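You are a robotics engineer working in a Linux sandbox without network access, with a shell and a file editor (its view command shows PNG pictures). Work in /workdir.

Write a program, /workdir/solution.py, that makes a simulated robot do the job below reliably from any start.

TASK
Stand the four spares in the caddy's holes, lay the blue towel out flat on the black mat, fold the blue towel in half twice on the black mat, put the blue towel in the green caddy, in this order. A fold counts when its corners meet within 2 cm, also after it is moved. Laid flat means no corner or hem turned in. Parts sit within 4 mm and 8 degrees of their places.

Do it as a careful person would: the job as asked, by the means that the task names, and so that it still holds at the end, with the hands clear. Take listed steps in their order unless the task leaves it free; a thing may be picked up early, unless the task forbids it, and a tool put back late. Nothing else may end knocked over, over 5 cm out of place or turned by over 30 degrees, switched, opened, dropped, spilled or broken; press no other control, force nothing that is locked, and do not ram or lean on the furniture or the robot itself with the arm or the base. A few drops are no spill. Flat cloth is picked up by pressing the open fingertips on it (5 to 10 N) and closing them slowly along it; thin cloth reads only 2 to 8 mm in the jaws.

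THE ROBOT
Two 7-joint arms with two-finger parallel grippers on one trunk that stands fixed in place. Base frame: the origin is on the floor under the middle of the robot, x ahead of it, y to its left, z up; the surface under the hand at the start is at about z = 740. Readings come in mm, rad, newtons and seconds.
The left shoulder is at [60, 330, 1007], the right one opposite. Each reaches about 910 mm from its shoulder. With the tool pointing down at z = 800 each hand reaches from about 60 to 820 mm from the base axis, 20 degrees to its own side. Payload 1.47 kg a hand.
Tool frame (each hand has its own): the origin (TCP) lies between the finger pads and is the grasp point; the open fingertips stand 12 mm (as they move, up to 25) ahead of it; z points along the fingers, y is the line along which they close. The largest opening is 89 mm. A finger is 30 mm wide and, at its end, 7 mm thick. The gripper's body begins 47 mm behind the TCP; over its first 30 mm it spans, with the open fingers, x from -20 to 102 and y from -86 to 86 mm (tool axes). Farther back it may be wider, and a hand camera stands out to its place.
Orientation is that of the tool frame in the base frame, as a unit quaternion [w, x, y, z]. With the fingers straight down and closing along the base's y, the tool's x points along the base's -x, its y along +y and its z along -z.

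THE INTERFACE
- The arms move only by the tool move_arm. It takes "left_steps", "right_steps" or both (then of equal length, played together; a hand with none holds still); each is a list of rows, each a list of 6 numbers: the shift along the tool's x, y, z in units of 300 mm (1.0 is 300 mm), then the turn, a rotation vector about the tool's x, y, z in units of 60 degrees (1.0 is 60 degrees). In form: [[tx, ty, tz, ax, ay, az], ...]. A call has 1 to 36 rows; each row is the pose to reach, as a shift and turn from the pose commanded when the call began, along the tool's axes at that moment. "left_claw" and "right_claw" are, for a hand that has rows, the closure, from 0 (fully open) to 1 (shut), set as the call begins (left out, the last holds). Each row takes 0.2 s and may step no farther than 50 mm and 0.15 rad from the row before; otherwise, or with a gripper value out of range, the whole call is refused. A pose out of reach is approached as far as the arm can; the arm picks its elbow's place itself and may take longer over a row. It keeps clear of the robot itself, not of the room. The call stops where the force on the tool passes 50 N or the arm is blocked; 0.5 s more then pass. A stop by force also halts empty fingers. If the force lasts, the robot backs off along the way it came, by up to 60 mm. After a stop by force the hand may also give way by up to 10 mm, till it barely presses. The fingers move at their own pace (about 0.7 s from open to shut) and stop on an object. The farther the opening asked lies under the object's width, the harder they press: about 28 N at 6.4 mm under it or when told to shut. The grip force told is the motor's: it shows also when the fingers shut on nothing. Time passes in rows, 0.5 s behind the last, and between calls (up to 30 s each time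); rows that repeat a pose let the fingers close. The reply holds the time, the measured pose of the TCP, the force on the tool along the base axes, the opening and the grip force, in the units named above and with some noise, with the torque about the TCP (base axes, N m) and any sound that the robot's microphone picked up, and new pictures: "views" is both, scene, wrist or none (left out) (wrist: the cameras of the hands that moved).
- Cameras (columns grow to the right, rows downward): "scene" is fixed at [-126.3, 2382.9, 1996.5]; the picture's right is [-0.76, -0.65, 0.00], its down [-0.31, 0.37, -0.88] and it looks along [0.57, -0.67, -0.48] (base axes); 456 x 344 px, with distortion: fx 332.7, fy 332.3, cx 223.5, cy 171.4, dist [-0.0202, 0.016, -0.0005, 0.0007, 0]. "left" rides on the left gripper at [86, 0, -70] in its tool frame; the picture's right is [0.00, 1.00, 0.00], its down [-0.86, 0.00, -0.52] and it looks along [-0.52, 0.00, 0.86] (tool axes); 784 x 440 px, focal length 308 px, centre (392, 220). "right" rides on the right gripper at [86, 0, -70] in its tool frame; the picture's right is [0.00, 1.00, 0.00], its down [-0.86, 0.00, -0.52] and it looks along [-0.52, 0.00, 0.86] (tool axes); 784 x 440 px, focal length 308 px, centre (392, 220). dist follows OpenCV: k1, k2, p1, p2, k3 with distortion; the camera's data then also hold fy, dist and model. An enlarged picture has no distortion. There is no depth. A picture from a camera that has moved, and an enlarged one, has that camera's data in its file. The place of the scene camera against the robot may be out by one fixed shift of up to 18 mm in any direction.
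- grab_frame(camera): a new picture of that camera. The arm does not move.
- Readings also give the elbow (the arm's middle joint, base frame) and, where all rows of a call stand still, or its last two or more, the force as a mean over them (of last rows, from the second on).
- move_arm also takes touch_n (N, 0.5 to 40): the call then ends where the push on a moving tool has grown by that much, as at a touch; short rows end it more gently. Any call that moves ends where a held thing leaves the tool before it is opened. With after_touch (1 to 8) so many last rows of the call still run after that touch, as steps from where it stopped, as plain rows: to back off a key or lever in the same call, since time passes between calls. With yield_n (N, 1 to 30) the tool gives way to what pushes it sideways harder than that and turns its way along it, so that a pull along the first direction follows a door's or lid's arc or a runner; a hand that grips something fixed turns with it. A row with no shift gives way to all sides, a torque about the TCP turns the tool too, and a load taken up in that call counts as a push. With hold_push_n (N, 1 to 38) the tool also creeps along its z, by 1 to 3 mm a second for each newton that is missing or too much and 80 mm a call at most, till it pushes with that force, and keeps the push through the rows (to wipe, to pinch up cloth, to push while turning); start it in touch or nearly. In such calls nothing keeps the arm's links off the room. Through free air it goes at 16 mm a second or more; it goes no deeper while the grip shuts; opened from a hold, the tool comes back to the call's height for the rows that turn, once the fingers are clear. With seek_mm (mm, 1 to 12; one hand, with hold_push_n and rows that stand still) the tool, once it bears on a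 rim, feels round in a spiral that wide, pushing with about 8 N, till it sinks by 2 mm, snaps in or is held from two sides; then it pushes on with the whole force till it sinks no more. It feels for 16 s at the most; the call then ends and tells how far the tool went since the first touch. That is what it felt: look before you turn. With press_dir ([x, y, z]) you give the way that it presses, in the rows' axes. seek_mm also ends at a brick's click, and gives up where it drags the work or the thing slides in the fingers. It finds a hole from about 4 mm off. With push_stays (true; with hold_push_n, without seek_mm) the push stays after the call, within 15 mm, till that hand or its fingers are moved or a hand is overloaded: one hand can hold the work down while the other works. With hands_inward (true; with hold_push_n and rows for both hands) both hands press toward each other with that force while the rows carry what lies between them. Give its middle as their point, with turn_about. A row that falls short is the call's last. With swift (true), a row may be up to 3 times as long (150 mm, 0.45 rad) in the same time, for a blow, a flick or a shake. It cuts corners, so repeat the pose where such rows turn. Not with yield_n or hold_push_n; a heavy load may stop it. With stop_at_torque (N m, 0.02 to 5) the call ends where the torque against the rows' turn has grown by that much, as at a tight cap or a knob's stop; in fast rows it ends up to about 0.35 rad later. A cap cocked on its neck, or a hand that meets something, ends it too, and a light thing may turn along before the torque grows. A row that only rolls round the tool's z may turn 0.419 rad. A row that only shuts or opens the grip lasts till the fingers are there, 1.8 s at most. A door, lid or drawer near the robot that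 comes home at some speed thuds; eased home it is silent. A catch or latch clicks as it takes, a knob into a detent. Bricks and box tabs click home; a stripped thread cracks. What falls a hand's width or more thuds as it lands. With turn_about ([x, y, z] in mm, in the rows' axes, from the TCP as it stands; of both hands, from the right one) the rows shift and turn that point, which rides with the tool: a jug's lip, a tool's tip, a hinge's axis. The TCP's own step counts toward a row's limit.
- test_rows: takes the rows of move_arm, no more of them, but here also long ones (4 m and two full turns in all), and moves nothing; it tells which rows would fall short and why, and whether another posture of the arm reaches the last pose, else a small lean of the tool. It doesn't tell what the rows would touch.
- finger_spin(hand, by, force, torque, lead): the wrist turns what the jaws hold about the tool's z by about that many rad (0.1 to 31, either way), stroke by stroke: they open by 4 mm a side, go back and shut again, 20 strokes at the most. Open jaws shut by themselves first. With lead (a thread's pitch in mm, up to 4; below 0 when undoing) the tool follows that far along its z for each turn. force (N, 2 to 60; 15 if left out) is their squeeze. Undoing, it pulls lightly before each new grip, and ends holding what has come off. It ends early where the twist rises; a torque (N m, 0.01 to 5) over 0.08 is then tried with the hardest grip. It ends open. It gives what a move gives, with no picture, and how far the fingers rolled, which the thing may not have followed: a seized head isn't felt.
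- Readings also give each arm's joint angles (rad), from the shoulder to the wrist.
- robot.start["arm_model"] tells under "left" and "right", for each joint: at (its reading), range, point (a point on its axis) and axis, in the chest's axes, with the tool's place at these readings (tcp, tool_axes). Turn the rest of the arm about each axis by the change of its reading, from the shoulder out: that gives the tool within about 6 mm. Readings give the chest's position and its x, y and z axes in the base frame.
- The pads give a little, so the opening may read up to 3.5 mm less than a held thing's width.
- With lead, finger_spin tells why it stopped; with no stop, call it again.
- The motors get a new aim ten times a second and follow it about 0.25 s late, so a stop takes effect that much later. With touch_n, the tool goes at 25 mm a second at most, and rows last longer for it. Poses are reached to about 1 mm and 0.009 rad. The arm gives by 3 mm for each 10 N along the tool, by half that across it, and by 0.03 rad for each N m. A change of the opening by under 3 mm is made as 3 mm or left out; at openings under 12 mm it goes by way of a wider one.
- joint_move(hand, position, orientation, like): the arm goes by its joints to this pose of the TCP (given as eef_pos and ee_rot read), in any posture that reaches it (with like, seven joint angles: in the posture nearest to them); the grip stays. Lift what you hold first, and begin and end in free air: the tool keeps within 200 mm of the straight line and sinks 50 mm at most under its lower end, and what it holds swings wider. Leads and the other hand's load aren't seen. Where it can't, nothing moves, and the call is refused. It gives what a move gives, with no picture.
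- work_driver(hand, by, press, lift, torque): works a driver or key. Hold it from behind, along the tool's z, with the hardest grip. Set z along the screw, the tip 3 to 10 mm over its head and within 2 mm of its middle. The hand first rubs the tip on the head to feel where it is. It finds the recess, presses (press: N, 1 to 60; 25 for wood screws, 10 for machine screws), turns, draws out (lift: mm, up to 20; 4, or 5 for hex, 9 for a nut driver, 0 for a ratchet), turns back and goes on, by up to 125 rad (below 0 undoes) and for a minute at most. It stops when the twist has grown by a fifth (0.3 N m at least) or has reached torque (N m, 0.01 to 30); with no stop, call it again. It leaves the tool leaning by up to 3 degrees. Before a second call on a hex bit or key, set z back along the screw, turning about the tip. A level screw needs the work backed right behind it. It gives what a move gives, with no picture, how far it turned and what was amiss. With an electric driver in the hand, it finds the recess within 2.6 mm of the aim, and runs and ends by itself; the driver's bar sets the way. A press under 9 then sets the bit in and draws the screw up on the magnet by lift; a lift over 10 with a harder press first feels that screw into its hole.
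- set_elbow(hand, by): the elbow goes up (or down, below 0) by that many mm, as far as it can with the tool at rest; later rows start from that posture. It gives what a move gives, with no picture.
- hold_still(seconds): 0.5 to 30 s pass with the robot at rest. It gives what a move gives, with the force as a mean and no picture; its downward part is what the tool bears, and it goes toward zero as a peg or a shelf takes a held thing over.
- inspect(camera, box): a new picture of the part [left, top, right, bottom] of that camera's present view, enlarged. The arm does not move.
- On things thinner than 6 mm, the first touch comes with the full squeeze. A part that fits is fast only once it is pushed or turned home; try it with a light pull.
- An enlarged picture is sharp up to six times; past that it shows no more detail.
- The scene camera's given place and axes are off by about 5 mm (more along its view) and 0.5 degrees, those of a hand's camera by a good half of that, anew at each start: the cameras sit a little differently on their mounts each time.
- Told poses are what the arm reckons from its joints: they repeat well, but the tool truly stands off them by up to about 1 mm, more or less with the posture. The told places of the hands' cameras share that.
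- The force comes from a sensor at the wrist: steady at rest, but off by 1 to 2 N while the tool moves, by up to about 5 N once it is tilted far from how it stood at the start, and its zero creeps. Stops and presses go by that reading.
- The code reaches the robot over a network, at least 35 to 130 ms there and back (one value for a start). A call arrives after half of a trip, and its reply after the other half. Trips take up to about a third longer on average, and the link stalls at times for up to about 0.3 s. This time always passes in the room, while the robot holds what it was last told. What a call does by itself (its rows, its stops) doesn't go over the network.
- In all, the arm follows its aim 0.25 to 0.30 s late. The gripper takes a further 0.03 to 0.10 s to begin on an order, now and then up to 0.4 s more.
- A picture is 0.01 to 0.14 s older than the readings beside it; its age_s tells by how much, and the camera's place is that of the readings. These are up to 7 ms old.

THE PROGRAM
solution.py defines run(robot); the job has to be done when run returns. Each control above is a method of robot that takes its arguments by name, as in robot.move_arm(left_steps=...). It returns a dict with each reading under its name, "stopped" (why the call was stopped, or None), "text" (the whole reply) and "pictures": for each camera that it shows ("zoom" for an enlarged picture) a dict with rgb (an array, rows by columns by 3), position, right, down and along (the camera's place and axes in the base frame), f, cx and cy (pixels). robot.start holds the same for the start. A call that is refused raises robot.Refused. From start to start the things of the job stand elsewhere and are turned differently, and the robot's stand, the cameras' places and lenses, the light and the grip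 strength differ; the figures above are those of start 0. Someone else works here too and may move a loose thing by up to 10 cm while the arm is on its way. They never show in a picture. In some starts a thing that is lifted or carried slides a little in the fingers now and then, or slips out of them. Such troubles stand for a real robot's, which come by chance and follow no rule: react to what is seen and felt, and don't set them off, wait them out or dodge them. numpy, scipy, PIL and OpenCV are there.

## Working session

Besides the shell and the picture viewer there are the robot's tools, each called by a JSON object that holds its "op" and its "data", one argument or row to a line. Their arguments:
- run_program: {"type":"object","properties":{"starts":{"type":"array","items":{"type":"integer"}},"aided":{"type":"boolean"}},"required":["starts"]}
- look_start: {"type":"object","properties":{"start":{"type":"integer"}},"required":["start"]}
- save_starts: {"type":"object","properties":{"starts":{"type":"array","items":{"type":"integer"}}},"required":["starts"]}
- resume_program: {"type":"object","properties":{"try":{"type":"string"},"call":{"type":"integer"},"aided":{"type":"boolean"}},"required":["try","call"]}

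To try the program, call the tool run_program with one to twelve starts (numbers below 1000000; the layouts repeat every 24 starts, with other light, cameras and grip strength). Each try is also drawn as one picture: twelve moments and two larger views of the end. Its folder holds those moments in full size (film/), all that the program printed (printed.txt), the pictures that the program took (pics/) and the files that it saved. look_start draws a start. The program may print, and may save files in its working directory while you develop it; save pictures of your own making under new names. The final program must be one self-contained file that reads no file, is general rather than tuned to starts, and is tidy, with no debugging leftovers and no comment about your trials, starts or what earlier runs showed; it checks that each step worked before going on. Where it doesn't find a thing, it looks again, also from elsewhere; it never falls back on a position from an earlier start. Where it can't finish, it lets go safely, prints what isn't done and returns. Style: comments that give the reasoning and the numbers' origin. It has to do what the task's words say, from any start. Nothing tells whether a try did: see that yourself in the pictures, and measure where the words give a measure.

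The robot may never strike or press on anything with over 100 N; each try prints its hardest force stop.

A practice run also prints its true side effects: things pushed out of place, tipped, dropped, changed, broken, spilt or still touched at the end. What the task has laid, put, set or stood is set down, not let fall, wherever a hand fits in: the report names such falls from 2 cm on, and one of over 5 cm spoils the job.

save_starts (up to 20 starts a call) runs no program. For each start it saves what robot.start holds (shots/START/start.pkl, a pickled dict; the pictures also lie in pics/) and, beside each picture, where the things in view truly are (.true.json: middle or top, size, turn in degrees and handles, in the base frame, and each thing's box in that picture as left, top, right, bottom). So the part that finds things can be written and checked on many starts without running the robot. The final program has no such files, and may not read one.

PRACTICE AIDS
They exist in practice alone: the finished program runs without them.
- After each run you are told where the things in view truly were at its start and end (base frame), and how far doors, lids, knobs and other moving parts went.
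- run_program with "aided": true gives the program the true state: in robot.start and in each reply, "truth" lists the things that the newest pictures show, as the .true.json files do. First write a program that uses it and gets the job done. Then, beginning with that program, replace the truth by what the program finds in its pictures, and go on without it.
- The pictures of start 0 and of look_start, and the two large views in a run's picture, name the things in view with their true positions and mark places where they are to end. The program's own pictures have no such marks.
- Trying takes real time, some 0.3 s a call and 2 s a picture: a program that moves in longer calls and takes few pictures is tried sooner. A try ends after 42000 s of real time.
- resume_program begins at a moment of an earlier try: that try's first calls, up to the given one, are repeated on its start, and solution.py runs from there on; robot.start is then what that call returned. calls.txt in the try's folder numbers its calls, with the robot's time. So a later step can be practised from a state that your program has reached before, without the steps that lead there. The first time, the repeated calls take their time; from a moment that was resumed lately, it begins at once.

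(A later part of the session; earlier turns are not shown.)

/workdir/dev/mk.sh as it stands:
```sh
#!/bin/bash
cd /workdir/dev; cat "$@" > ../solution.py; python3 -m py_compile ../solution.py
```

```bash
cd /workdir; ls -la src dev | head -100; wc -l src/*.py; cat src/mk.sh src/res.sh dev/n.sh
```

```text
dev:
total 344
drwxr-xr-x 2 agent agent  4096 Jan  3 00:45 .
drwxr-xr-x 9 agent agent  4096 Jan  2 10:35 ..
-rwxr-xr-x 1 agent agent   316 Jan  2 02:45 both.sh
-rw-r--r-- 1 agent agent  2379 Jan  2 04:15 c1.py
-rw-r--r-- 1 agent agent  1398 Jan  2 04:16 c2.py
-rw-r--r-- 1 agent agent  1304 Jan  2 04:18 c3.py
-rw-r--r-- 1 agent agent  1606 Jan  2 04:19 c4.py
-rw-r--r-- 1 agent agent   555 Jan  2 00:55 crop.py
-rw-r--r-- 1 agent agent  1413 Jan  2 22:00 cz.py
-rw-r--r-- 1 agent agent   809 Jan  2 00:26 e1.py
-rw-r--r-- 1 agent agent   565 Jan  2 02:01 e10.py
-rw-r--r-- 1 agent agent   890 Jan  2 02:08 e11.py
-rw-r--r-- 1 agent agent   672 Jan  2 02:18 e12.py
-rw-r--r-- 1 agent agent   669 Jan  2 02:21 e13.py
-rw-r--r-- 1 agent agent   487 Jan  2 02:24 e14.py
-rw-r--r-- 1 agent agent  1099 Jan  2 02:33 e15.py
-rw-r--r-- 1 agent agent  1138 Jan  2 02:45 e16.py
-rw-r--r-- 1 agent agent   854 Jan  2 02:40 e17.py
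-rw-r--r-- 1 agent agent  1025 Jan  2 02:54 e18.py
-rw-r--r-- 1 agent agent   878 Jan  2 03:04 e19.py
-rw-r--r-- 1 agent agent   838 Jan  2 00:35 e2.py
-rw-r--r-- 1 agent agent  1144 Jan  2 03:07 e20.py
-rw-r--r-- 1 agent agent   776 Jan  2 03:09 e21.py
-rw-r--r-- 1 agent agent   510 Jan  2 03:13 e22.py
-rw-r--r-- 1 agent agent   492 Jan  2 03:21 e23.py
-rw-r--r-- 1 agent agent   598 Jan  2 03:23 e24.py
-rw-r--r-- 1 agent agent   486 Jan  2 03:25 e25.py
-rw-r--r-- 1 agent agent   644 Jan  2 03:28 e26.py
-rw-r--r-- 1 agent agent  1209 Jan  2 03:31 e27.py
-rw-r--r-- 1 agent agent  1283 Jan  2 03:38 e28.py
-rw-r--r-- 1 agent agent   799 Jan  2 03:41 e29.py
-rw-r--r-- 1 agent agent  1695 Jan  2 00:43 e3.py
-rw-r--r-- 1 agent agent  1277 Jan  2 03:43 e30.py
-rw-r--r-- 1 agent agent   683 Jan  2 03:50 e31.py
-rw-r--r-- 1 agent agent   953 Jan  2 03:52 e32.py
-rw-r--r-- 1 agent agent  2948 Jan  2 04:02 e33.py
-rw-r--r-- 1 agent agent  1664 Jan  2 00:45 e4.py
-rw-r--r-- 1 agent agent   656 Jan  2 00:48 e5.py
-rw-r--r-- 1 agent agent   848 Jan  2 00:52 e6.py
-rw-r--r-- 1 agent agent   444 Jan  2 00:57 e7.py
-rw-r--r-- 1 agent agent   685 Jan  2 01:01 e8.py
-rw-r--r-- 1 agent agent   420 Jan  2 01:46 e9.py
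-rw-r--r-- 1 agent agent   453 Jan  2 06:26 fm.py
-rw-r--r-- 1 agent agent   678 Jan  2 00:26 k1.py
-rw-r--r-- 1 agent agent  1033 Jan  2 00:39 k2.py
-rw-r--r-- 1 agent agent  1363 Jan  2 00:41 k3.py
-rw-r--r-- 1 agent agent  1743 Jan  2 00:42 k4.py
-rw-r--r-- 1 agent agent   523 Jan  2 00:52 k5.py
-rw-r--r-- 1 agent agent   892 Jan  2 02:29 k6.py
-rw-r--r-- 1 agent agent  1162 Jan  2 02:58 k7.py
-rw-r--r-- 1 agent agent  1127 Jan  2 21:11 k8.py
-rw-r--r-- 1 agent agent  1284 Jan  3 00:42 k9.py
-rw-r--r-- 1 agent agent  1044 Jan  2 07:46 lg.py
-rw-r--r-- 1 agent agent  8755 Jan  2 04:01 lib0.py
-rw-r--r-- 1 agent agent  2296 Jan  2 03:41 lib1.py
-rw-r--r-- 1 agent agent  6179 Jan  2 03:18 lib2.py
-rw-r--r-- 1 agent agent   647 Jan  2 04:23 m1.py
-rw-r--r-- 1 agent agent   469 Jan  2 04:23 m2.py
-rw-r--r-- 1 agent agent  1449 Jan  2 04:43 m3.py
-rw-r--r-- 1 agent agent  2073 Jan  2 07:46 m4.py
-rwxr-xr-x 1 agent agent    93 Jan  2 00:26 mk.sh
-rw-r--r-- 1 agent agent  2264 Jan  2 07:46 mock.py
-rwxr-xr-x 1 agent agent   310 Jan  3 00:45 n.sh
-rw-r--r-- 1 agent agent  3513 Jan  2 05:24 old_d1_air.py
-rw-r--r-- 1 agent agent  9827 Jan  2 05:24 old_d2_air.py
-rw-r--r-- 1 agent agent 12617 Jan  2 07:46 old_d2_pleat.py
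-rw-r--r-- 1 agent agent  9632 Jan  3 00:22 old_d4_pageturn.py
-rw-r--r-- 1 agent agent   999 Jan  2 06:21 pin.py
-rw-r--r-- 1 agent agent  1186 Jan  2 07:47 pol.py
-rw-r--r-- 1 agent agent   520 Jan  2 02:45 sh.py
-rw-r--r-- 1 agent agent   691 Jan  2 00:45 sim.py
-rw-r--r-- 1 agent agent  1281 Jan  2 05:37 tc.py
-rw-r--r-- 1 agent agent   620 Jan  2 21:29 te.py
-rw-r--r-- 1 agent agent   844 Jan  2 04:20 tp.py
-rw-r--r-- 1 agent agent   977 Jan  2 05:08 tv.py
-rw-r--r-- 1 agent agent  2121 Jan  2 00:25 viz.py

src:
total 156
drwxr-xr-x 2 agent agent  4096 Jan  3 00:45 .
drwxr-xr-x 9 agent agent  4096 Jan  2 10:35 ..
-rw-r--r-- 1 agent agent  1381 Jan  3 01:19 _entry.py
-rw-r--r-- 1 agent agent 19556 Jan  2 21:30 a_base.py
-rw-r--r-- 1 agent agent  9053 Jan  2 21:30 b_find.py
-rw-r--r-- 1 agent agent 12153 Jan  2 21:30 c_spares.py
-rw-r--r-- 1 agent agent  5648 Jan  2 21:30 d_1see.py
-rw-r--r-- 1 agent agent  9579 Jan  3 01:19 d_2handle.py
-rw-r--r-- 1 agent agent  8392 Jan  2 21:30 d_3spread.py
-rw-r--r-- 1 agent agent 10146 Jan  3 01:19 d_4fold.py
-rw-r--r-- 1 agent agent  6974 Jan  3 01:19 dbg.py
-rw-r--r-- 1 agent agent  3999 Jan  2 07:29 e1.py
-rw-r--r-- 1 agent agent   239 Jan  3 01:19 e2.py
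-rw-r--r-- 1 agent agent   828 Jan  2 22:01 e3.py
-rw-r--r-- 1 agent agent  3537 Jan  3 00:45 e4.py
-rwxr-xr-x 1 agent agent   240 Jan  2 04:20 mk.sh
-rwxr-xr-x 1 agent agent   510 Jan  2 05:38 res.sh
-rw-r--r-- 1 agent agent  1215 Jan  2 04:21 t1.py
-rw-r--r-- 1 agent agent   139 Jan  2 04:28 t2.py
    6 src/_entry.py
  428 src/a_base.py
  183 src/b_find.py
  253 src/c_spares.py
  111 src/d_1see.py
  206 src/d_2handle.py
  168 src/d_3spread.py
  203 src/d_4fold.py
   80 src/dbg.py
   67 src/e1.py
    5 src/e2.py
   18 src/e3.py
   60 src/e4.py
   19 src/t1.py
    6 src/t2.py
   10 src/t3.py
    5 src/t4.py
   19 src/t5.py
   10 src/t6.py
 1857 total
#!/bin/bash
# usage: mk.sh entry.py  (dev build)
cd /workdir/src; cat a_base.py b_find.py c_spares.py $(ls d_*.py 2>/dev/null) dbg.py $1 > ../solution.py; python3 -m py_compile ../solution.py; python3 -m pyflakes ../solution.py 2>/dev/null
#!/bin/bash
# res.sh entry.py RUN:CALL ... : dev build for resuming (carries the calibrations over)
cd /workdir/src; python3 - "$@" <<'P'
import sys,re
S={}
for a in sys.argv[2:]:
    r,c=a.split(':')[:2]
    setup=eval(re.search(r'SETUP (.*)',open(f'../runs/{r}/notes.txt').read()).group(1))
    t=[l.split() for l in open(f'../runs/{r}/calls.txt')]; t=[float(l[1]) for l in t if l and l[0]==c][0]
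    S[t]=(a,setup)
open('_entry.py','w').write('SETUPS = %r\n'%S+open(sys.argv[1]).read())
P
./mk.sh _entry.py
#!/bin/bash
# n.sh RUN cols width : notes + pictures
cd /workdir/dev; rm -f /tmp/a.png; cat ../runs/$1*/notes.txt | tail -n +3 | grep -v "^[a-z]\| level " | sed -e 's/Box(centre=array(//; s/heading=//; s/length=//; s/width=//; s/\(\.[0-9]\)[0-9]*/\1/g' | cut -c1-160; python3 tc.py $1 . ${2:-4} ${3:-440} "1:"
```

```bash
cd /workdir; cat src/a_base.py
```

```text
"""Stand four spares in a caddy, then spread a towel, fold it twice and lay it in the caddy.

Lengths are in mm and angles in degrees, in the base frame. All places come from the hand cameras;
the scene camera is too far off to be of use. Only the things' sizes and colours are given here.
"""
from collections import namedtuple
from itertools import combinations

import cv2
import numpy as np
from scipy.ndimage import gaussian_filter1d, map_coordinates, maximum_filter1d
from scipy.optimize import least_squares
from scipy.spatial.transform import Rotation

UP = np.array([0., 0., 1.])
HANDS = ('left', 'right')
OTHER = {'left': 'right', 'right': 'left'}
SIDE = {'left': 1, 'right': -1}
SHOULDER = {hand: np.array([60., 330. * SIDE[hand]]) for hand in HANDS}
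WIDE = 88.8                              # the full opening, as it reads
CAMERA = np.array([86., 0., -70.])       # a hand camera in its tool's frame
FINGERTIP = (((15, 47.5, 10.1), (15, 50.5, 10.1)),      # an open finger's outline, in the tool's frame:
             ((15, 52.4, 8), (15, 52.4, -3)),           # its front edge, its back, the end of its pad
             ((-8, 45.4, 11.5), (10, 45.4, 11.5)))
LOOK_DOWN = 31                           # with this lean of the tool its camera looks straight down
ELBOW_LIMIT = -378                       # the wall is at y = -545, and the elbow's housing is bulky

TABLE = 740.
MAT = TABLE + 3
CADDY_FLOOR, BLOCK_TOP, CADDY_RIM = MAT + 1, MAT + 29, MAT + 31

# Hue from, hue to, least saturation, after white balance. Glare pales the pot's lid and the
# carton's top, so their limits are low; wood (0.5) differs from the phial (0.75) in saturation.
COLOURS = {'blue': (195, 235, 0.22), 'towel': (195, 235, 0.3), 'green': (100, 165, 0.25), 'yellow': (41, 66, 0.42),
           'orange': (12, 37, 0.66), 'wood': (20, 42, 0.36)}


class Setback(Exception):
    """A step has not worked out."""


# ---------------------------------------------------------------------------------- geometry

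def unit(vector):
    return np.asarray(vector, float) / np.linalg.norm(vector)


def distance(a, b):
    return float(np.linalg.norm(np.subtract(a, b)))


def wrap(angle, period=360):
    """The equal angle nearest to zero."""
    return (angle + period / 2) % period - period / 2


def toward(heading):
    """The level unit vector with this heading."""
    return np.array([np.cos(np.radians(heading)), np.sin(np.radians(heading)), 0.])


def heading_of(vector):
    return float(np.degrees(np.arctan2(vector[1], vector[0])))


def angle_from(first, second):
    """The turn about the vertical from one vector to another; also for rows of vectors."""
    return np.degrees(np.arctan2(np.cross(first, second)[..., 2], (first * second).sum(-1)))


def at_height(point, z):
    return np.array([point[0], point[1], z], float)


def turn(axis, angle):
    return Rotation.from_rotvec(np.radians(angle) * np.asarray(axis, float)).as_matrix()


def turn_between(first, second):
    """The rotation vector (rad) from one orientation to another, in the first one's axes."""
    return Rotation.from_matrix(first.T @ second).as_rotvec()


def tool(heading=0., lean=0., roll=0.):
    """The orientation with the fingers leaning from straight down toward the heading.

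    At roll 0 the camera is on the upper, far side and the jaws close across the heading.
    """
    return turn(UP, heading) @ turn([0, -1, 0], lean) @ np.diag([1., -1., -1.]) @ turn(UP, roll)


def bearing(hand, point):
    """The heading from a hand's shoulder to a point. Leaning this way is easiest on the wrist."""
    return heading_of(np.asarray(point[:2]) - SHOULDER[hand])


def outstretched(hand, point, lean, roll=0.):
    return np.array(point, float), tool(bearing(hand, point), lean, roll)


def looking(eye, axes=tool(0, LOOK_DOWN)):
    """The tool's pose that puts its camera at the eye."""
    return np.asarray(eye, float) - axes @ CAMERA, axes


def finger_length(opening):
    """How far the fingertips stand ahead of the TCP: 12 mm when open, 24 when shut.

    The fingers swing on links of 55 mm whose pivots lie 8.9 mm off the middle.
    """
    return np.sqrt(55 ** 2 - (opening / 2 - 8.9) ** 2) - 30.04


def meeting_point(lines):
    """The point nearest to all (origin, direction) lines, and its greatest distance from them."""
    across = [np.eye(3) - np.outer(way, way) for _, way in lines]
    point = np.linalg.solve(sum(across), sum(a @ origin for a, (origin, _) in zip(across, lines)))
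    return point, max(np.linalg.norm(np.cross(point - origin, way)) for origin, way in lines)


def circle(radius, count=32, phase=0.):
    angles = np.radians(phase + np.arange(count) * 360 / count)
    return radius * np.c_[np.cos(angles), np.sin(angles)]


# ---------------------------------------------------------------------------------- pictures

def sample(image, pixels):
    """Interpolated values of a one-channel image; a pixel's middle lies at +0.5."""
    return map_coordinates(image, [pixels[..., 1] - .5, pixels[..., 0] - .5], order=1, mode='nearest')


def patches(mask, least=1):
    """The outer contours of a mask's patches, largest first, in pixel coordinates."""
    contours = cv2.findContours(mask.astype(np.uint8), cv2.RETR_EXTERNAL, cv2.CHAIN_APPROX_NONE)[0]
    contours = sorted(contours, key=cv2.contourArea, reverse=True)
    return [c[:, 0] + .5 for c in contours if cv2.contourArea(c) >= least]


def opened(mask, size=3):
    return cv2.morphologyEx(mask.astype(np.uint8), cv2.MORPH_OPEN, np.ones((size, size)))


def area_of(polygon):
    return cv2.contourArea(np.float32(polygon[:, :2]))


class Box(namedtuple('Box', 'centre heading length width')):
    """A level rectangle; its length lies along the heading."""

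    @classmethod
    def around(cls, points, near=0.):
        """The smallest one that holds the points, with the heading nearest to `near`."""
        centre, sides, angle = cv2.minAreaRect(np.float32(np.asarray(points)[:, :2]))
        heading = near + wrap(angle - near, 90)
        if round((heading - angle) / 90) % 2:
            sides = sides[::-1]
        return cls(at_height(centre, MAT), heading, *sides)

    def point(self, ahead=0., left=0., z=MAT):
        return at_height(self.centre + ahead * toward(self.heading) + left * toward(self.heading + 90), z)

    def local(self, points):
        """Ahead and to the left of the middle."""
        return (np.asarray(points)[..., :2] - self.centre[:2]) @ turn(UP, self.heading)[:2, :2]

    def holds(self, points, margin=0.):
        return (np.abs(self.local(points)) <= np.array([self.length, self.width]) / 2 + margin).all(-1)


def around(point, size):
    return Box(at_height(point, MAT), 0., size, size)


class View:
    """A hand camera's picture, corrected for the camera's seat and its colour cast."""

    def __init__(self, picture, shift=np.zeros(3), gains=1.):
        self.axes = np.array([picture[key] for key in ('right', 'down', 'along')], float).T
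        self.eye = np.array(picture['position'], float) + self.axes @ shift
        self.focal = picture['f']
        self.middle = np.array([picture['cx'], picture['cy']], float)
        self.rgb = np.float32(picture['rgb'] * gains)
        smooth = cv2.GaussianBlur(self.rgb, (0, 0), 0.7)
        self.grey = smooth.mean(2)
        self.hue, self.saturation, self.value = cv2.split(cv2.cvtColor(smooth, cv2.COLOR_RGB2HSV))

    def pixels(self, points):
        local = (np.asarray(points, float) - self.eye) @ self.axes
        return self.middle + self.focal * local[..., :2] / np.maximum(local[..., 2:], 1)

    def rays(self, pixels):
        flat = (np.asarray(pixels, float) - self.middle) / self.focal
        rays = np.concatenate([flat, np.ones_like(flat[..., :1])], -1) @ self.axes.T
        return rays / np.linalg.norm(rays, axis=-1, keepdims=True)

    def on_level(self, pixels, z):
        rays = self.rays(pixels)
        return self.eye + rays * (z - self.eye[2]) / np.minimum(rays[..., 2:], -0.01)

    def mask(self, colour):
        first, last, least = COLOURS[colour]
        return (self.hue > first) & (self.hue < last) & (self.saturation > least) & (self.value > 25)

    def inside(self, pixels, margin=2):
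        return ((pixels > margin) & (pixels < np.array(self.grey.shape[::-1]) - margin)).all(-1)


# ---------------------------------------------------------------------------------- the robot

class Arm:
    """One arm's kinematics, to foresee where its elbow will go."""

    def __init__(self, model, chest):
        self.zero = np.array(model['at'])
        self.limits = np.array(model['range']).T
        self.pivots = np.array(model['point']) + chest
        self.hinges = np.array([unit(axis) for axis in model['axis']])
        self.tcp = np.array(model['tcp']) + chest
        self.tool_axes = Rotation.from_matrix(np.array(model['tool_axes']).T).as_matrix()

    def forward(self, joints):
        """The tool's pose, and each joint's pivot and axis."""
        turns = Rotation.from_rotvec(self.hinges * (joints - self.zero)[:, None]).as_matrix()
        axes, shift, pivots, hinges = np.eye(3), np.zeros(3), [], []
        for pivot, hinge, joint in zip(self.pivots, self.hinges, turns):
            pivots.append(axes @ pivot + shift)
            hinges.append(axes @ hinge)
            axes, shift = axes @ joint, shift + axes @ (pivot - joint @ pivot)
        return axes @ self.tcp + shift, axes @ self.tool_axes, np.array(pivots), np.array(hinges)

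    def reach(self, joints, pose, elbow_y=None, locked=()):
        """The joints that give the pose with the least change, as rows do, and the elbow's y.

        With elbow_y the one joint to spare is used to bring the elbow there.
        """
        for _ in range(40):
            point, axes, pivots, hinges = self.forward(joints)
            error = np.r_[pose[0] - point, 200 * axes @ turn_between(axes, pose[1])]    # 200 mm a radian
            slopes = np.vstack([np.cross(hinges, point - pivots).T, 200 * hinges.T])
            slopes[:, list(locked)] = 0
            if elbow_y is not None:
                error = np.r_[error, 0.2 * (elbow_y - pivots[3, 1])]
                slopes = np.vstack([slopes, 0.2 * np.cross(hinges, pivots[3] - pivots)[:, 1] * (np.arange(7) < 3)])
            if np.linalg.norm(error) < 0.3:
                break
            change = slopes.T @ np.linalg.solve(slopes @ slopes.T + 100 * np.eye(len(error)), error)
            joints = np.clip(joints + change * 0.3 / max(np.abs(change).max(), 0.3), *self.limits)
        return joints, pivots[3, 1]

    def neutral(self, pose):
        """The joints that give the pose with the elbow on top and the forearm least twisted."""
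        joints = np.array([0., 0., 0., 2., 0., 0.5, 0.])
        for locked in ((2, 4), (2,)):
            joints = self.reach(joints, pose, locked=locked)[0]
        return joints

    def outmost_elbow(self, joints, path):
        outmost = np.inf
        for pose in path:
            joints, elbow_y = self.reach(joints, pose)
            outmost = min(outmost, elbow_y)
        return outmost


class Rig:
    """The robot, moved by poses in the base frame."""

    def __init__(self, robot):
        self.robot = robot
        self.reply = robot.start
        dbg_start(robot)  #DBG
        self.arms = {hand: Arm(robot.start['arm_model'][hand], np.array(robot.start['chest position'])) for hand in HANDS}
        self.shift = {hand: np.zeros(3) for hand in HANDS}
        self.gains = {hand: np.ones(3) for hand in HANDS}
        self.stopped = None

    def position(self, hand):
        return np.array(self.reply[hand + '_eef_pos'], float)

    def axes(self, hand):
        w, x, y, z = self.reply[hand + '_ee_rot']
        return Rotation.from_quat([x, y, z, w]).as_matrix()

    def pose(self, hand):
        return self.position(hand), self.axes(hand)

    def joints(self, hand):
        return np.array(self.reply[hand + '_joint angles'])

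    def reaches(self, hand, pose):
        """Whether the arm gets there with its elbow still bent and its wrist short of the stop at 3.05 rad."""
        arm = self.arms[hand]
        joints = arm.neutral(pose)
        return distance(arm.forward(joints)[0], pose[0]) < 2 and joints[3] > 0.7 and abs(joints[6]) < 2.9

    def opening(self, hand):
        return self.reply[hand + '_opening']

    def call(self, control, **arguments):
        try:
            self.reply = getattr(self.robot, control)(**arguments)
        except self.robot.Refused as refusal:
            raise Setback(f'{control} was refused: {refusal}')
        self.stopped = self.reply['stopped']
        dbg_call(self, control)  #DBG

    def view(self, hand):
        reply = self.robot.grab_frame(camera=hand)
        dbg_truth(reply, 1)  #DBG
        return View(reply['pictures'][hand], self.shift[hand], self.gains[hand])

    def play(self, paths, jaws=None, **options):
        """Plays one pose a row, 36 rows a call, until a call is stopped."""
        for first in range(0, len(next(iter(paths.values()))), 36):
            arguments = dict(options)
            for hand, path in paths.items():
                origin, axes = self.pose(hand)
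                arguments[hand + '_steps'] = [
                    np.r_[axes.T @ (point - origin) / 300, np.degrees(turn_between(axes, goal)) / 60].tolist()
                    for point, goal in path[first:first + 36]]
                opening = jaws.get(hand) if isinstance(jaws, dict) else jaws
                if opening is not None:
                    arguments[hand + '_claw'] = float(np.clip(1 - opening / WIDE, 0, 1))
            self.call('move_arm', **arguments)
            if self.stopped:
                break

    def move(self, routes, jaws=None, step=35., rest=0, **options):
        """Moves hands through (point, axes) poses together, `step` mm a row; None keeps a value.

        Without a touch guard or a push, a stop or a pose that is not reached is a setback.
        """
        routes = {hand: route if isinstance(route, list) else [route] for hand, route in routes.items()}
        paths = {hand: [self.pose(hand)] for hand in routes}
        for leg in range(max(map(len, routes.values()))):
            legs = {}
            for hand, route in routes.items():
                origin, axes = paths[hand][-1]
                point, goal = route[min(leg, len(route) - 1)]
                legs[hand] = (origin, axes, np.zeros(3) if point is None else point - origin,
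                              np.zeros(3) if goal is None else turn_between(axes, goal))
            rows = int(max(max(np.linalg.norm(shift) / step, np.linalg.norm(spin) / 0.13)
                           for _, _, shift, spin in legs.values())) + 1
            for hand, (origin, axes, shift, spin) in legs.items():
                paths[hand] += [(origin + shift * part, axes @ Rotation.from_rotvec(spin * part).as_matrix())
                                for part in np.arange(1, rows + 1) / rows]
        if 'right' in paths:
            self.keep_elbow_in(paths['right'])
        self.play({hand: path[1:] + path[-1:] * rest for hand, path in paths.items()}, jaws, **options)
        if not options:
            if self.stopped:
                raise Setback(f'a move was stopped ({self.stopped})')
            for hand, path in paths.items():
                if distance(self.position(hand), path[-1][0]) > 25:
                    note('SHORT', hand, self.position(hand), self.joints(hand).round(2).tolist(), self.reply['text'][-200:])  #DBG
                    raise Setback(f'the {hand} hand did not reach {path[-1][0].round()}')

    def keep_elbow_in(self, path):
        """Swings the right elbow inward first if the path would take it to the wall."""
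        arm, joints = self.arms['right'], self.joints('right')
        pose = arm.forward(joints)[:2]
        now = self.reply['right_elbow'][1]
        if arm.outmost_elbow(joints, path) > min(ELBOW_LIMIT, now - 3):
            return
        postures = [joints]
        for inward in range(30, 211, 30):       # in small steps, as the tool strays between postures
            postures.append(arm.reach(postures[-1], pose, now + inward)[0])
            if arm.outmost_elbow(postures[-1], path) > ELBOW_LIMIT + 15:
                note('swing', inward, now, self.position('right'), path[-1][0])  #DBG
                for posture in postures[1:]:
                    self.posture('right', path[0], posture)
                return
        raise Setback('the right elbow would meet the wall')

    def grip(self, hands, opening, **options):
        """Opens or shuts the jaws in place; such a row lasts till the fingers are there."""
        hands = [hands] if isinstance(hands, str) else hands
        self.play({hand: [self.pose(hand)] for hand in hands}, opening, **options)

    def rise(self, hands, by, jaws=None):
        hands = [hands] if isinstance(hands, str) else hands
        self.move({hand: (self.position(hand) + by * UP, None) for hand in hands}, jaws)

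    def posture(self, hand, pose, like=None):
        """Goes to a pose by the joints.

        Rows let the elbow drift, and may turn the forearm over where the wrist gets straight.
        Not for poses with the wrist bent up: to those joint_move swings the elbow far out.
        """
        like = self.arms[hand].neutral(pose) if like is None else like
        x, y, z, w = Rotation.from_matrix(pose[1]).as_quat().tolist()
        try:
            self.call('joint_move', hand=hand, position=pose[0].tolist(), orientation=[w, x, y, z], like=like.tolist())
        except Setback:
            note('REFUSED', hand, pose[0], like)  #DBG
            if distance(pose[0], self.position(hand)) < 3:
                raise
            self.move({hand: pose})
        if np.abs(like - self.joints(hand)).max() > 0.12: note('POSTURE', hand, pose[0], like.round(2).tolist(), self.joints(hand).round(2).tolist(), self.reply[hand + '_elbow'])  #DBG
        if self.stopped:
            raise Setback(f'the {hand} arm was stopped ({self.stopped})')

    def calibrate(self, hand, views):
        """Finds how a camera sits from where it sees the tips of the open fingers.

        The fingers are dark and ride with the camera, so they stay dark in the brightest of
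        several pictures. What is left, a turn of about 0.3 degrees, is 0.5 mm at working range.
        """
        image = np.log(np.max([view.grey for view in views], 0) + 20)
        lean = np.radians(LOOK_DOWN)
        to_camera = np.array([[0, 1, 0], [-np.cos(lean), 0, -np.sin(lean)], [-np.sin(lean), 0, np.cos(lean)]])
        shifts = np.stack(np.meshgrid(*[np.arange(-32, 32, 0.5)] * 2), -1).reshape(-1, 1, 2)
        lines = []
        for side in (1, -1):
            score = 0
            for ends in FINGERTIP:
                local = (np.linspace(*ends, 8) * [1, side, 1] - CAMERA) @ to_camera.T
                pixels = views[0].middle + views[0].focal * local[:, :2] / local[:, 2:]
                outward = side * unit(pixels[-1] - pixels[0])[::-1] * [1.5, -1.5]
                score = score + (sample(image, pixels + shifts + outward)
                                 - sample(image, pixels + shifts - outward)).mean(1).clip(0) ** 0.5
            tip = to_camera @ (np.mean(FINGERTIP[0], 0) * [1, side, 1] - CAMERA)
            seen = tip[:2] / tip[2] + shifts[score.argmax(), 0] / views[0].focal
            lines.append((tip, unit([*seen, 1])))
        shift, miss = meeting_point(lines)
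        if miss < 1.5 and np.abs(shift).max() < 14:
            self.shift[hand] = shift
```

```bash
cd /workdir; cat src/b_find.py src/c_spares.py
```

```text
# ---------------------------------------------------------------------------------- finding things

# rings: (radius, height) of the coloured part of the body. hole: its width in the caddy's block.
# grip: how far above its foot a spare is taken, near its top so that the fingers clear the block.
Spare = namedtuple('Spare', 'name colour width height rings hole grip')
TUBE = Spare('tube spanner', None, 22, 70, ((11, 0), (11, 70)), 23.3, 60)
POT = Spare('grease pot', 'blue', 41, 54, ((20, 7), (20.5, 54)), 41.3, 48)
CARTON = Spare('plug carton', 'yellow', 24, 75, ((17, 0), (17, 75)), 25.5, 63)
PHIAL = Spare('oil phial', 'orange', 32, 84, ((16, 0), (16, 61), (11, 67)), 33.4, 59)
# The narrow gaps between the holes suit this order best.
SPARES = (TUBE, POT, CARTON, PHIAL)

# foot: the middle of the bottom face. heading: of a side if it stands, of its top if it lies.
# misfit: how far (mm) the outline seen is from the one expected.
Place = namedtuple('Place', 'foot heading lying misfit')
Caddy = namedtuple('Caddy', 'box block holes')   # the box heads toward the block's end
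Bench = namedtuple('Bench', 'mat edge')          # edge: the x of the table's near edge


def find_mat(view):
    """The mat is the large patch darker than the table (0.6 times as bright) and without colour."""
    grid = np.stack(np.meshgrid(np.arange(400., 1000, 2), np.arange(-500., 400, 2), [MAT]), -1)[:, :, 0]
    pixels = view.pixels(grid)
    grey, saturation = sample(view.grey, pixels), sample(view.saturation, pixels)
    plain = view.inside(pixels) & (saturation < 0.2)
    ahead = plain & (pixels[..., 1] < 250)         # the fingers begin below this row
    limit = cv2.threshold(grey[ahead].clip(0, 255).astype(np.uint8), 0, 255, cv2.THRESH_OTSU)[0]
    level = np.median(grey[ahead & (grey < limit)])
    found = patches(opened(plain & (grey < 1.28 * level) & (grey > 0.72 * level), 15), 150 ** 2)
    if found:
        mat = Box.around((found[0] - .5) * 2 + grid[0, 0, :2])
        if area_of(found[0]) * 4 > 0.7 * mat.length * mat.width:
            return mat


def find_edge(view, mat):
    """The table's near edge is the sharpest change of colour before the mat, seen between the fingers."""
    near = mat.point(-mat.length / 2)[0]
    xs = np.arange(near - 80, near - 10)
    pixels = view.pixels([[(x, view.eye[1] + y, TABLE) for y in range(-90, 91, 4)] for x in xs])
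    profile = np.array([np.median(sample(np.log(view.rgb[..., channel] + 10), pixels), 1) for channel in range(3)])
    return xs[np.linalg.norm(gaussian_filter1d(profile, 1.5, order=1), axis=0).argmax()]


def white_balance(view, area):
    """The gains that make an area grey on the whole."""
    grid = [area.point(ahead * area.length, left * area.width)
            for ahead in np.linspace(-0.2, 0.4, 20) for left in np.linspace(-0.4, 0.4, 30)]
    pixels = view.pixels(grid)
    columns, rows = pixels[view.inside(pixels)].astype(int).T
    colour = np.median(view.rgb[rows, columns], 0)
    return colour.mean() / colour


def find_caddy(view):
    """The green tray, and the wooden block across one end of it."""
    green = opened(view.mask('green'), 2)
    found = patches(cv2.dilate(green, np.ones((3, 3))), 2000)
    if not found or not view.inside(found[0]).all():
        return None
    box = Box.around(view.on_level(found[0], CADDY_RIM))
    if box.width > box.length:
        box = Box.around(view.on_level(found[0], CADDY_RIM), box.heading + 90)
    rows, columns = np.nonzero(opened(view.mask('wood') & (view.saturation < COLOURS['orange'][2])))
    wood = view.on_level(np.c_[columns, rows] + .5, BLOCK_TOP)
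    wood = wood[box.holds(wood)]
    if len(wood) < 200:
        return None
    if np.median(box.local(wood)[:, 0]) < 0:
        box = box._replace(heading=wrap(box.heading + 180))
    # The block takes up the last 60 mm of the tray.
    return Caddy(box, Box(box.point(box.length / 2 - 32), box.heading, 60, box.width), {})


def outline_of(spare, width, heading, count=32):
    """Points along the outline of a spare's cross-section, or of its hole."""
    ring = circle(width / 2, count)
    if spare is CARTON:
        ring = (ring * (width / 2) / np.abs(ring).max(1, keepdims=True)) @ turn(UP, -heading)[:2, :2]
    return np.c_[ring, np.zeros(count)]


def contrast(view, image, centres, outer, inner):
    """How much higher the image is on the outer outline than on the inner, all the way round.

    It is the mean of the two weakest of eight sectors, so a mere arc of an edge does not count.
    """
    step = sample(image, view.pixels(centres[:, None] + outer)) - sample(image, view.pixels(centres[:, None] + inner))
    return np.sort(step.reshape(len(centres), 8, -1).mean(2), 1)[:, :2].mean(1)


def best_spot(score, box, z, step=1.5):
    """Where in the box the score is highest: first on a grid, then to a fifth of a millimetre."""
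    def grid(reach_ahead, reach_left, step):
        ahead, left = np.meshgrid(np.arange(-reach_ahead, reach_ahead, step), np.arange(-reach_left, reach_left, step))
        return np.c_[ahead.ravel(), left.ravel(), 0 * left.ravel()] @ turn(UP, -box.heading)

    spots = box.point(z=z) + grid(box.length / 2, box.width / 2, step)
    spots = spots[score(spots).argmax()] + grid(3, 3, 0.2)
    scores = score(spots)
    return spots[scores >= scores.max() - 0.1 * abs(scores.max())].mean(0), scores.max()


def find_hole(view, caddy, spare):
    """The middle of the spare's hole: the spot with wood all round an outline of its size."""
    wood = np.log(view.rgb[..., 0] + 10)          # the block's top is redder and lighter than any hole
    outer, inner = (outline_of(spare, spare.hole + more, caddy.box.heading) for more in (3, -3))
    hole, score = best_spot(lambda spots: contrast(view, wood, spots, outer, inner), caddy.block, BLOCK_TOP)
    DBG['hole'] = score  #DBG
    return hole if score > 0.25 else None


def body_points(spare, foot, heading, lying):
    """Points on the rims of a spare's coloured body."""
    if spare is CARTON:
        section = circle(1, 4, 45)
    else:
        section = circle(1, 24)
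    points = np.vstack([np.c_[radius * section, np.full(len(section), z)] for radius, z in spare.rings])
    return foot + points @ (turn(UP, heading) @ turn([0, 1, 0], 90 * lying)).T


def middle_of(spare, place):
    return place.foot + spare.height / 2 * (toward(place.heading) if place.lying else UP)


def fit_body(view, spare, pixels):
    """The standing or lying place whose outline matches that of these pixels best.

    Convex outlines are compared by how far they reach in each of 24 directions.
    """
    ways = circle(1, 24)
    reach = (pixels @ ways.T).max(0) + 0.5
    rough = view.on_level((pixels.min(0) + pixels.max(0)) / 2, MAT + 25)
    scale = (view.eye[2] - MAT - 25) / view.focal
    places = []
    for lying, heading in ((False, 0), (False, 45), (True, 0), (True, 60), (True, 120)):
        def place_of(values):
            foot = at_height(values, MAT)
            if lying:
                foot += spare.width / 2 * UP - spare.height / 2 * toward(values[2])
            return foot, values[2], lying

        def misfit(values):
            return scale * ((view.pixels(body_points(spare, *place_of(values))) @ ways.T).max(0) - reach)

        fit = least_squares(misfit, [*rough[:2], heading], loss='soft_l1', diff_step=None, max_nfev=25)
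        places.append(Place(*place_of(fit.x), float(np.sqrt(np.mean(fit.fun ** 2)))))
    return min(places, key=lambda place: place.misfit)


def find_tube(view, area):
    """A standing tube shows as a bright ring round a dark bore."""
    light = np.log(view.grey + 10)
    ring, bore, beside = (outline_of(TUBE, width, 0, 16) for width in (20, 13, 27))

    def score(spots):
        return np.minimum(contrast(view, light, spots, ring, bore), contrast(view, light, spots, ring, beside) + 0.3)

    top, strength = best_spot(score, area, MAT + TUBE.height, 2)
    DBG['tube'] = strength  #DBG
    return Place(at_height(top, MAT), 0., False, 0.) if strength > 0.35 else None


def find_spare(view, spare, area):
    """The spare's place within the area, or None."""
    if spare is TUBE:
        return find_tube(view, area)
    # The label parts a body's colour into pieces, which 25 mm of closing join again.
    mask = opened(view.mask(spare.colour), 2)
    gap = int(25 * view.focal / (view.eye[2] - MAT)) | 1
    joined = cv2.dilate(mask, cv2.getStructuringElement(cv2.MORPH_ELLIPSE, (gap, gap))) if spare is PHIAL else mask
    count, labels = cv2.connectedComponents(cv2.dilate(joined, np.ones((5, 5))))
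    places = []
    for label in range(1, count):
        rows, columns = np.nonzero(mask & (labels == label))
        pixels = np.c_[columns, rows] + .5
        size = len(pixels) * ((view.eye[2] - MAT - 30) / view.focal) ** 2
        if 150 < size < 9000 and area.holds(view.on_level(pixels.mean(0), MAT + 30)):
            places.append(fit_body(view, spare, pixels))
    return min((place for place in places if place.misfit < 12), key=lambda place: place.misfit, default=None)


# ---------------------------------------------------------------------------------- the bench

# From 430 mm up a camera takes in 600 by 1100 mm; its fingers hide only what is nearer than x = 540.
LOOKOUT = {hand: np.array([600., 200. * SIDE[hand], MAT + 430]) for hand in HANDS}
# Other viewpoints, as offsets from the first.
ELSEWHERE = np.array([[0, 0, 0], [70, 0, -40], [-40, 90, -20], [50, 170, -50], [40, -110, -30]], float)


def park(rig, hand):
    """Draws a hand back toward its shoulder, out of the other's way."""
    rig.move({hand: (np.array([450., 330. * SIDE[hand] - 60 * (hand == 'right') * SIDE[hand], 1120.]), tool(0, LOOK_DOWN))})


def look_from(rig, hand, eye, axes=tool(0, LOOK_DOWN), jaws=None):
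    rig.move({hand: looking(eye, axes)}, jaws, rest=1)
    return rig.view(hand)


def search(rig, finder, what):
    """Applies a finder to the right camera's view of the bench, from one place after another."""
    for offset in ELSEWHERE:
        found = finder(look_from(rig, 'right', LOOKOUT['right'] + offset, jaws=WIDE))
        if found is not None:
            return found
    raise Setback(f'{what} is not to be seen')


def set_up(rig):
    """Brings both cameras over the bench, calibrates them and returns the bench."""
    for hand in HANDS:
        rig.posture(hand, looking(LOOKOUT[hand]))
    views = {hand: rig.view(hand) for hand in HANDS}
    for hand in HANDS:
        rig.calibrate(hand, [View(rig.robot.start['pictures'][hand]), views[hand]])
    park(rig, 'left')
    # The bench as a whole is grey enough to find the mat by; the mat then gives the exact balance.
    rig.gains['right'] = white_balance(views['right'], around(LOOKOUT['right'] + [90, 150, 0], 400))
    mat = search(rig, find_mat, 'the mat')
    rig.gains = {hand: white_balance(views[hand], mat) for hand in HANDS}
    note('SETUP', repr(dict(mat=[mat.centre.round(1).tolist(), *np.round(mat[1:], 1).tolist()], shift={h: v.round(2).tolist() for h, v in rig.shift.items()}, gains={h: v.round(3).tolist() for h, v in rig.gains.items()})))  #DBG
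    return Bench(mat, find_edge(rig.view('right'), mat))


# ---------------------------------------------------------------------------------- the spares

LEAN = 25                     # with this lean the arm reaches the block, and the camera sees the hole
CLEAR = MAT + 135             # at this height of the TCP the fingers pass over every standing spare
ROOM = 14                     # the jaws open this much wider than a spare to go down round it


def clearance(point, axes, opening, others):
    """The least gap between the gripper and other spares, given as {spare: place}."""
    # A finger is 8 mm thick at its tip and its links stand out more and more toward the body.
    shell = [(x, side * (opening / 2 + out), z) for side in (1, -1) for x in (-15, 0, 15)
             for z, out in ((20, 0), (20, 8), (0, 9), (-12, 14), (-25, 24), (-40, 40))]
    shell += [(x, y, z) for x in (-20, 20, 60, 102) for y in range(-60, 61, 30) for z in (-47, -77)]
    shell = point + np.array(shell) @ axes.T
    gap = 50.
    for spare, place in others.items():
        way = toward(place.heading) if place.lying else UP
        along = (shell - place.foot) @ way
        beside = np.linalg.norm(shell - place.foot - along[:, None] * way, axis=1) - spare.rings[-1][0] - 3 * (spare is PHIAL)
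        gap = min(gap, np.maximum(beside, np.maximum(along - spare.height, -along)).min())
    return gap


def grasp_of(spare, place, heading):
    """The spare is held by the ends of the pads, 14 mm ahead of the TCP."""
    axes = tool(heading, LEAN)
    return place.foot + spare.grip * UP - 14 * axes[:, 2], axes


def best_heading(rig, spare, place, others):
    """The heading that leaves the fingers most room, else the easiest, and that room."""
    easy = bearing('right', place.foot) / 2
    if spare is CARTON:
        headings = [wrap(place.heading, 90) + quarter for quarter in (-90, 0, 90)]
    else:
        headings = range(-40, 81, 10)
    rooms = {heading: clearance(*grasp_of(spare, place, heading), spare.width + ROOM, others)
             for heading in headings
             if -50 <= heading <= 85 and rig.reaches('right', grasp_of(spare, place, heading))}
    if not rooms:
        return easy, -50.
    heading = max(rooms, key=lambda heading: min(rooms[heading], 12) - 0.05 * abs(heading - easy))
    return heading, rooms[heading]


def pick(rig, spare, place, others):
    """Grips a standing spare. It is looked at again from close by, as it may have been moved."""
    heading = best_heading(rig, spare, place, others)[0]
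    for _ in range(3):
        axes = tool(heading, LEAN)
        view = look_from(rig, 'right', at_height(place.foot, CLEAR + 100), axes, spare.width + ROOM)
        seen = find_spare(view, spare, around(place.foot, 90))
        if seen is None or seen.lying:
            raise Setback(f'the {spare.name} no longer stands where it stood')
        moved, place = distance(seen.foot, place.foot), seen
        heading = best_heading(rig, spare, place, others)[0]
        if moved < 8:
            break
    point, axes = grasp_of(spare, place, heading)
    rig.move({'right': (at_height(point, CLEAR), axes)})
    rig.move({'right': (point, axes)}, step=5, touch_n=4)
    if rig.stopped:
        raise Setback(f'a finger met something beside the {spare.name}')
    view = rig.view('right')
    seen = find_spare(view, spare, around(place.foot, 30))
    if seen is None or distance(seen.foot, place.foot) > 5:
        keep(view, 'not between', [place.foot], true=False); note('not between', spare.name, place, seen)  #DBG
        raise Setback(f'the {spare.name} is not between the fingers')
    return place, close_on(rig, spare, place.foot)


def close_on(rig, spare, point):
    """Closes the jaws; returns where the given point of the spare then is in the tool's frame."""
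    # 3 mm under the width holds firmly and spares the carton.
    rig.grip('right', spare.width - 3)
    check_held(rig, spare)
    held = rig.axes('right').T @ (point - rig.position('right'))
    return held * [1, 0, 1]                        # the jaws have centred it


def check_held(rig, spare):
    if not -1.8 < rig.opening('right') - spare.width < 3:
        raise Setback(f'the {spare.name} is not in the jaws')


def lower_to_touch(rig, depth, force=3):
    rig.move({'right': (rig.position('right') - depth * UP, None)}, step=4, touch_n=force)


def insert(rig, spare, held, caddy):
    """Carries the held spare to its hole and lets it down to the caddy's floor; returns the hole."""
    # The carton has to be square to its hole. The tube's is next to the wall, which the wrist
    # keeps off by leaning toward it.
    axes = tool(caddy.box.heading - 20 * (spare is TUBE), LEAN)

    def over(point, z):
        return at_height(point, z) - axes @ held, axes

    def foot():
        return rig.position('right') + rig.axes('right') @ held

    high = MAT + PHIAL.height + 10
    front = -55 * toward(caddy.box.heading)
    hole = caddy.holes[spare]
    rig.rise('right', high - foot()[2])
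    rig.move({'right': [over(hole + front, high), over(hole + front, BLOCK_TOP + 25)]}, rest=2)
    check_held(rig, spare)
    hole = find_hole(rig.view('right'), Caddy(caddy.box, around(hole, 24), None), spare)
    if hole is None:
        return None
    rig.move({'right': [over(hole, BLOCK_TOP + 25), over(hole, BLOCK_TOP + 12)]}, rest=1)
    # The arm misses a pose by up to 1 mm and half a degree, and the hole is only 0.7 mm wider a side.
    rig.move({'right': (rig.position('right') + at_height(hole, BLOCK_TOP + 12) - foot(), None)}, rest=1)
    lower_to_touch(rig, foot()[2] - CADDY_FLOOR + 1.5)
    note('first touch', spare.name, foot() - hole, rig.opening('right'))  #DBG
    if rig.stopped and foot()[2] > CADDY_FLOOR + 6:
        check_held(rig, spare)
        rig.play({'right': [rig.pose('right')] * 4}, hold_push_n=6, seek_mm=4,
                 press_dir=(rig.axes('right').T @ -UP).tolist())
        note('seek', foot() - hole, str(rig.stopped)[30:100])  #DBG
    check_held(rig, spare)
    # It may have slid in the jaws, so half of the hole's depth is taken as being in.
    return hole if foot()[2] < BLOCK_TOP - 14 else None


def let_go(rig, spare, room=5):
    """Opens just enough to be free, as the gaps beside a seated spare are 14 mm, and draws off."""
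    rig.grip('right', spare.width + room)
    rig.move({'right': (at_height(rig.position('right'), CLEAR + 5), None)}, step=25)


def put_back(rig, spare, held, pose):
    """Stands the held spare where it was taken from, so that it can be gripped afresh."""
    high = pose[0][2] + PHIAL.height + 10
    rig.move({'right': [(at_height(rig.position('right'), high), None), (at_height(pose[0], high), pose[1]),
                        (pose[0] + 20 * UP, None)]})
    lower_to_touch(rig, 30)
    let_go(rig, spare, ROOM)


def seat(rig, spare, place, others, caddy):
    place, held = pick(rig, spare, place, others)
    taken = rig.pose('right')
    hole = insert(rig, spare, held, caddy)
    if hole is None:
        put_back(rig, spare, held, taken)
        raise Setback(f'the {spare.name} did not go into its hole')
    let_go(rig, spare)
    # From straight above only its top shows, and that has to lie over the hole.
    view = look_from(rig, 'right', at_height(hole, CLEAR + 108), tool(caddy.box.heading - 20 * (spare is TUBE), LEAN))
    seen = find_spare(view, spare, around(hole, 36))
    note('seated', spare.name, seen and (seen.foot - hole, seen.lying, seen.misfit))  #DBG
    if seen is None or seen.lying or distance(seen.foot[:2], hole[:2]) > 5:
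        keep(view, 'not seated')  #DBG
        raise Setback(f'the {spare.name} does not stand in its hole')


def survey_holes(rig):
    """Finds the caddy and, from close above its block, the holes that are empty."""
    caddy = search(rig, find_caddy, 'the caddy')
    view = look_from(rig, 'right', caddy.block.point(-40, 10, CLEAR + 125))
    holes = {spare: find_hole(view, caddy, spare) for spare in SPARES}
    return caddy._replace(holes={spare: hole for spare, hole in holes.items() if hole is not None})


def survey_spares(rig, mat, caddy, wanted):
    """Where the wanted spares are. They may have been moved 100 mm, or have fallen into the caddy."""
    area = mat._replace(length=mat.length + 40, width=mat.width + 160)
    places = {}

    def finder(view):
        for spare in wanted:
            place = places.get(spare) or find_spare(view, spare, area)
            if place:
                places[spare] = place
        keep(view, 'survey', [middle_of(s, p) for s, p in places.items()], true=False)  #DBG
        return places if len(places) == len(wanted) else None

    try:
        return search(rig, finder, 'a spare')
    except Setback:
        return places


def stand_spares(rig, mat):
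    """Seats one spare after another; returns the names of those that it could not."""
    wanted, caddy = list(SPARES), None
    for _ in range(16):
        try:
            caddy = caddy or survey_holes(rig)
            places = survey_spares(rig, mat, caddy, wanted)
            others = {spare: {s: p for s, p in places.items() if s is not spare} for spare in places}
            ready = [spare for spare in wanted if spare in places and spare in caddy.holes]
            if not ready:
                raise Setback('no spare with an empty hole is to be seen')
            # Take the first in order round which the fingers have 4 mm, else the one with most room.
            spare = max(ready, key=lambda s: min(best_heading(rig, s, places[s], others[s])[1], 4) - 50 * places[s].lying)
            seat(rig, spare, places[spare], others[spare], caddy)
            wanted.remove(spare)
        except Setback as setback:
            print(f'Trying again: {setback}.')
            note('SETBACK', setback)  #DBG
            caddy = None
            rig.grip('right', min(rig.opening('right') + 8, WIDE))
            rig.move({'right': (at_height(rig.position('right'), max(CLEAR + 40, rig.position('right')[2])), None)})
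        if not wanted:
            break
    return [spare.name for spare in wanted]
```

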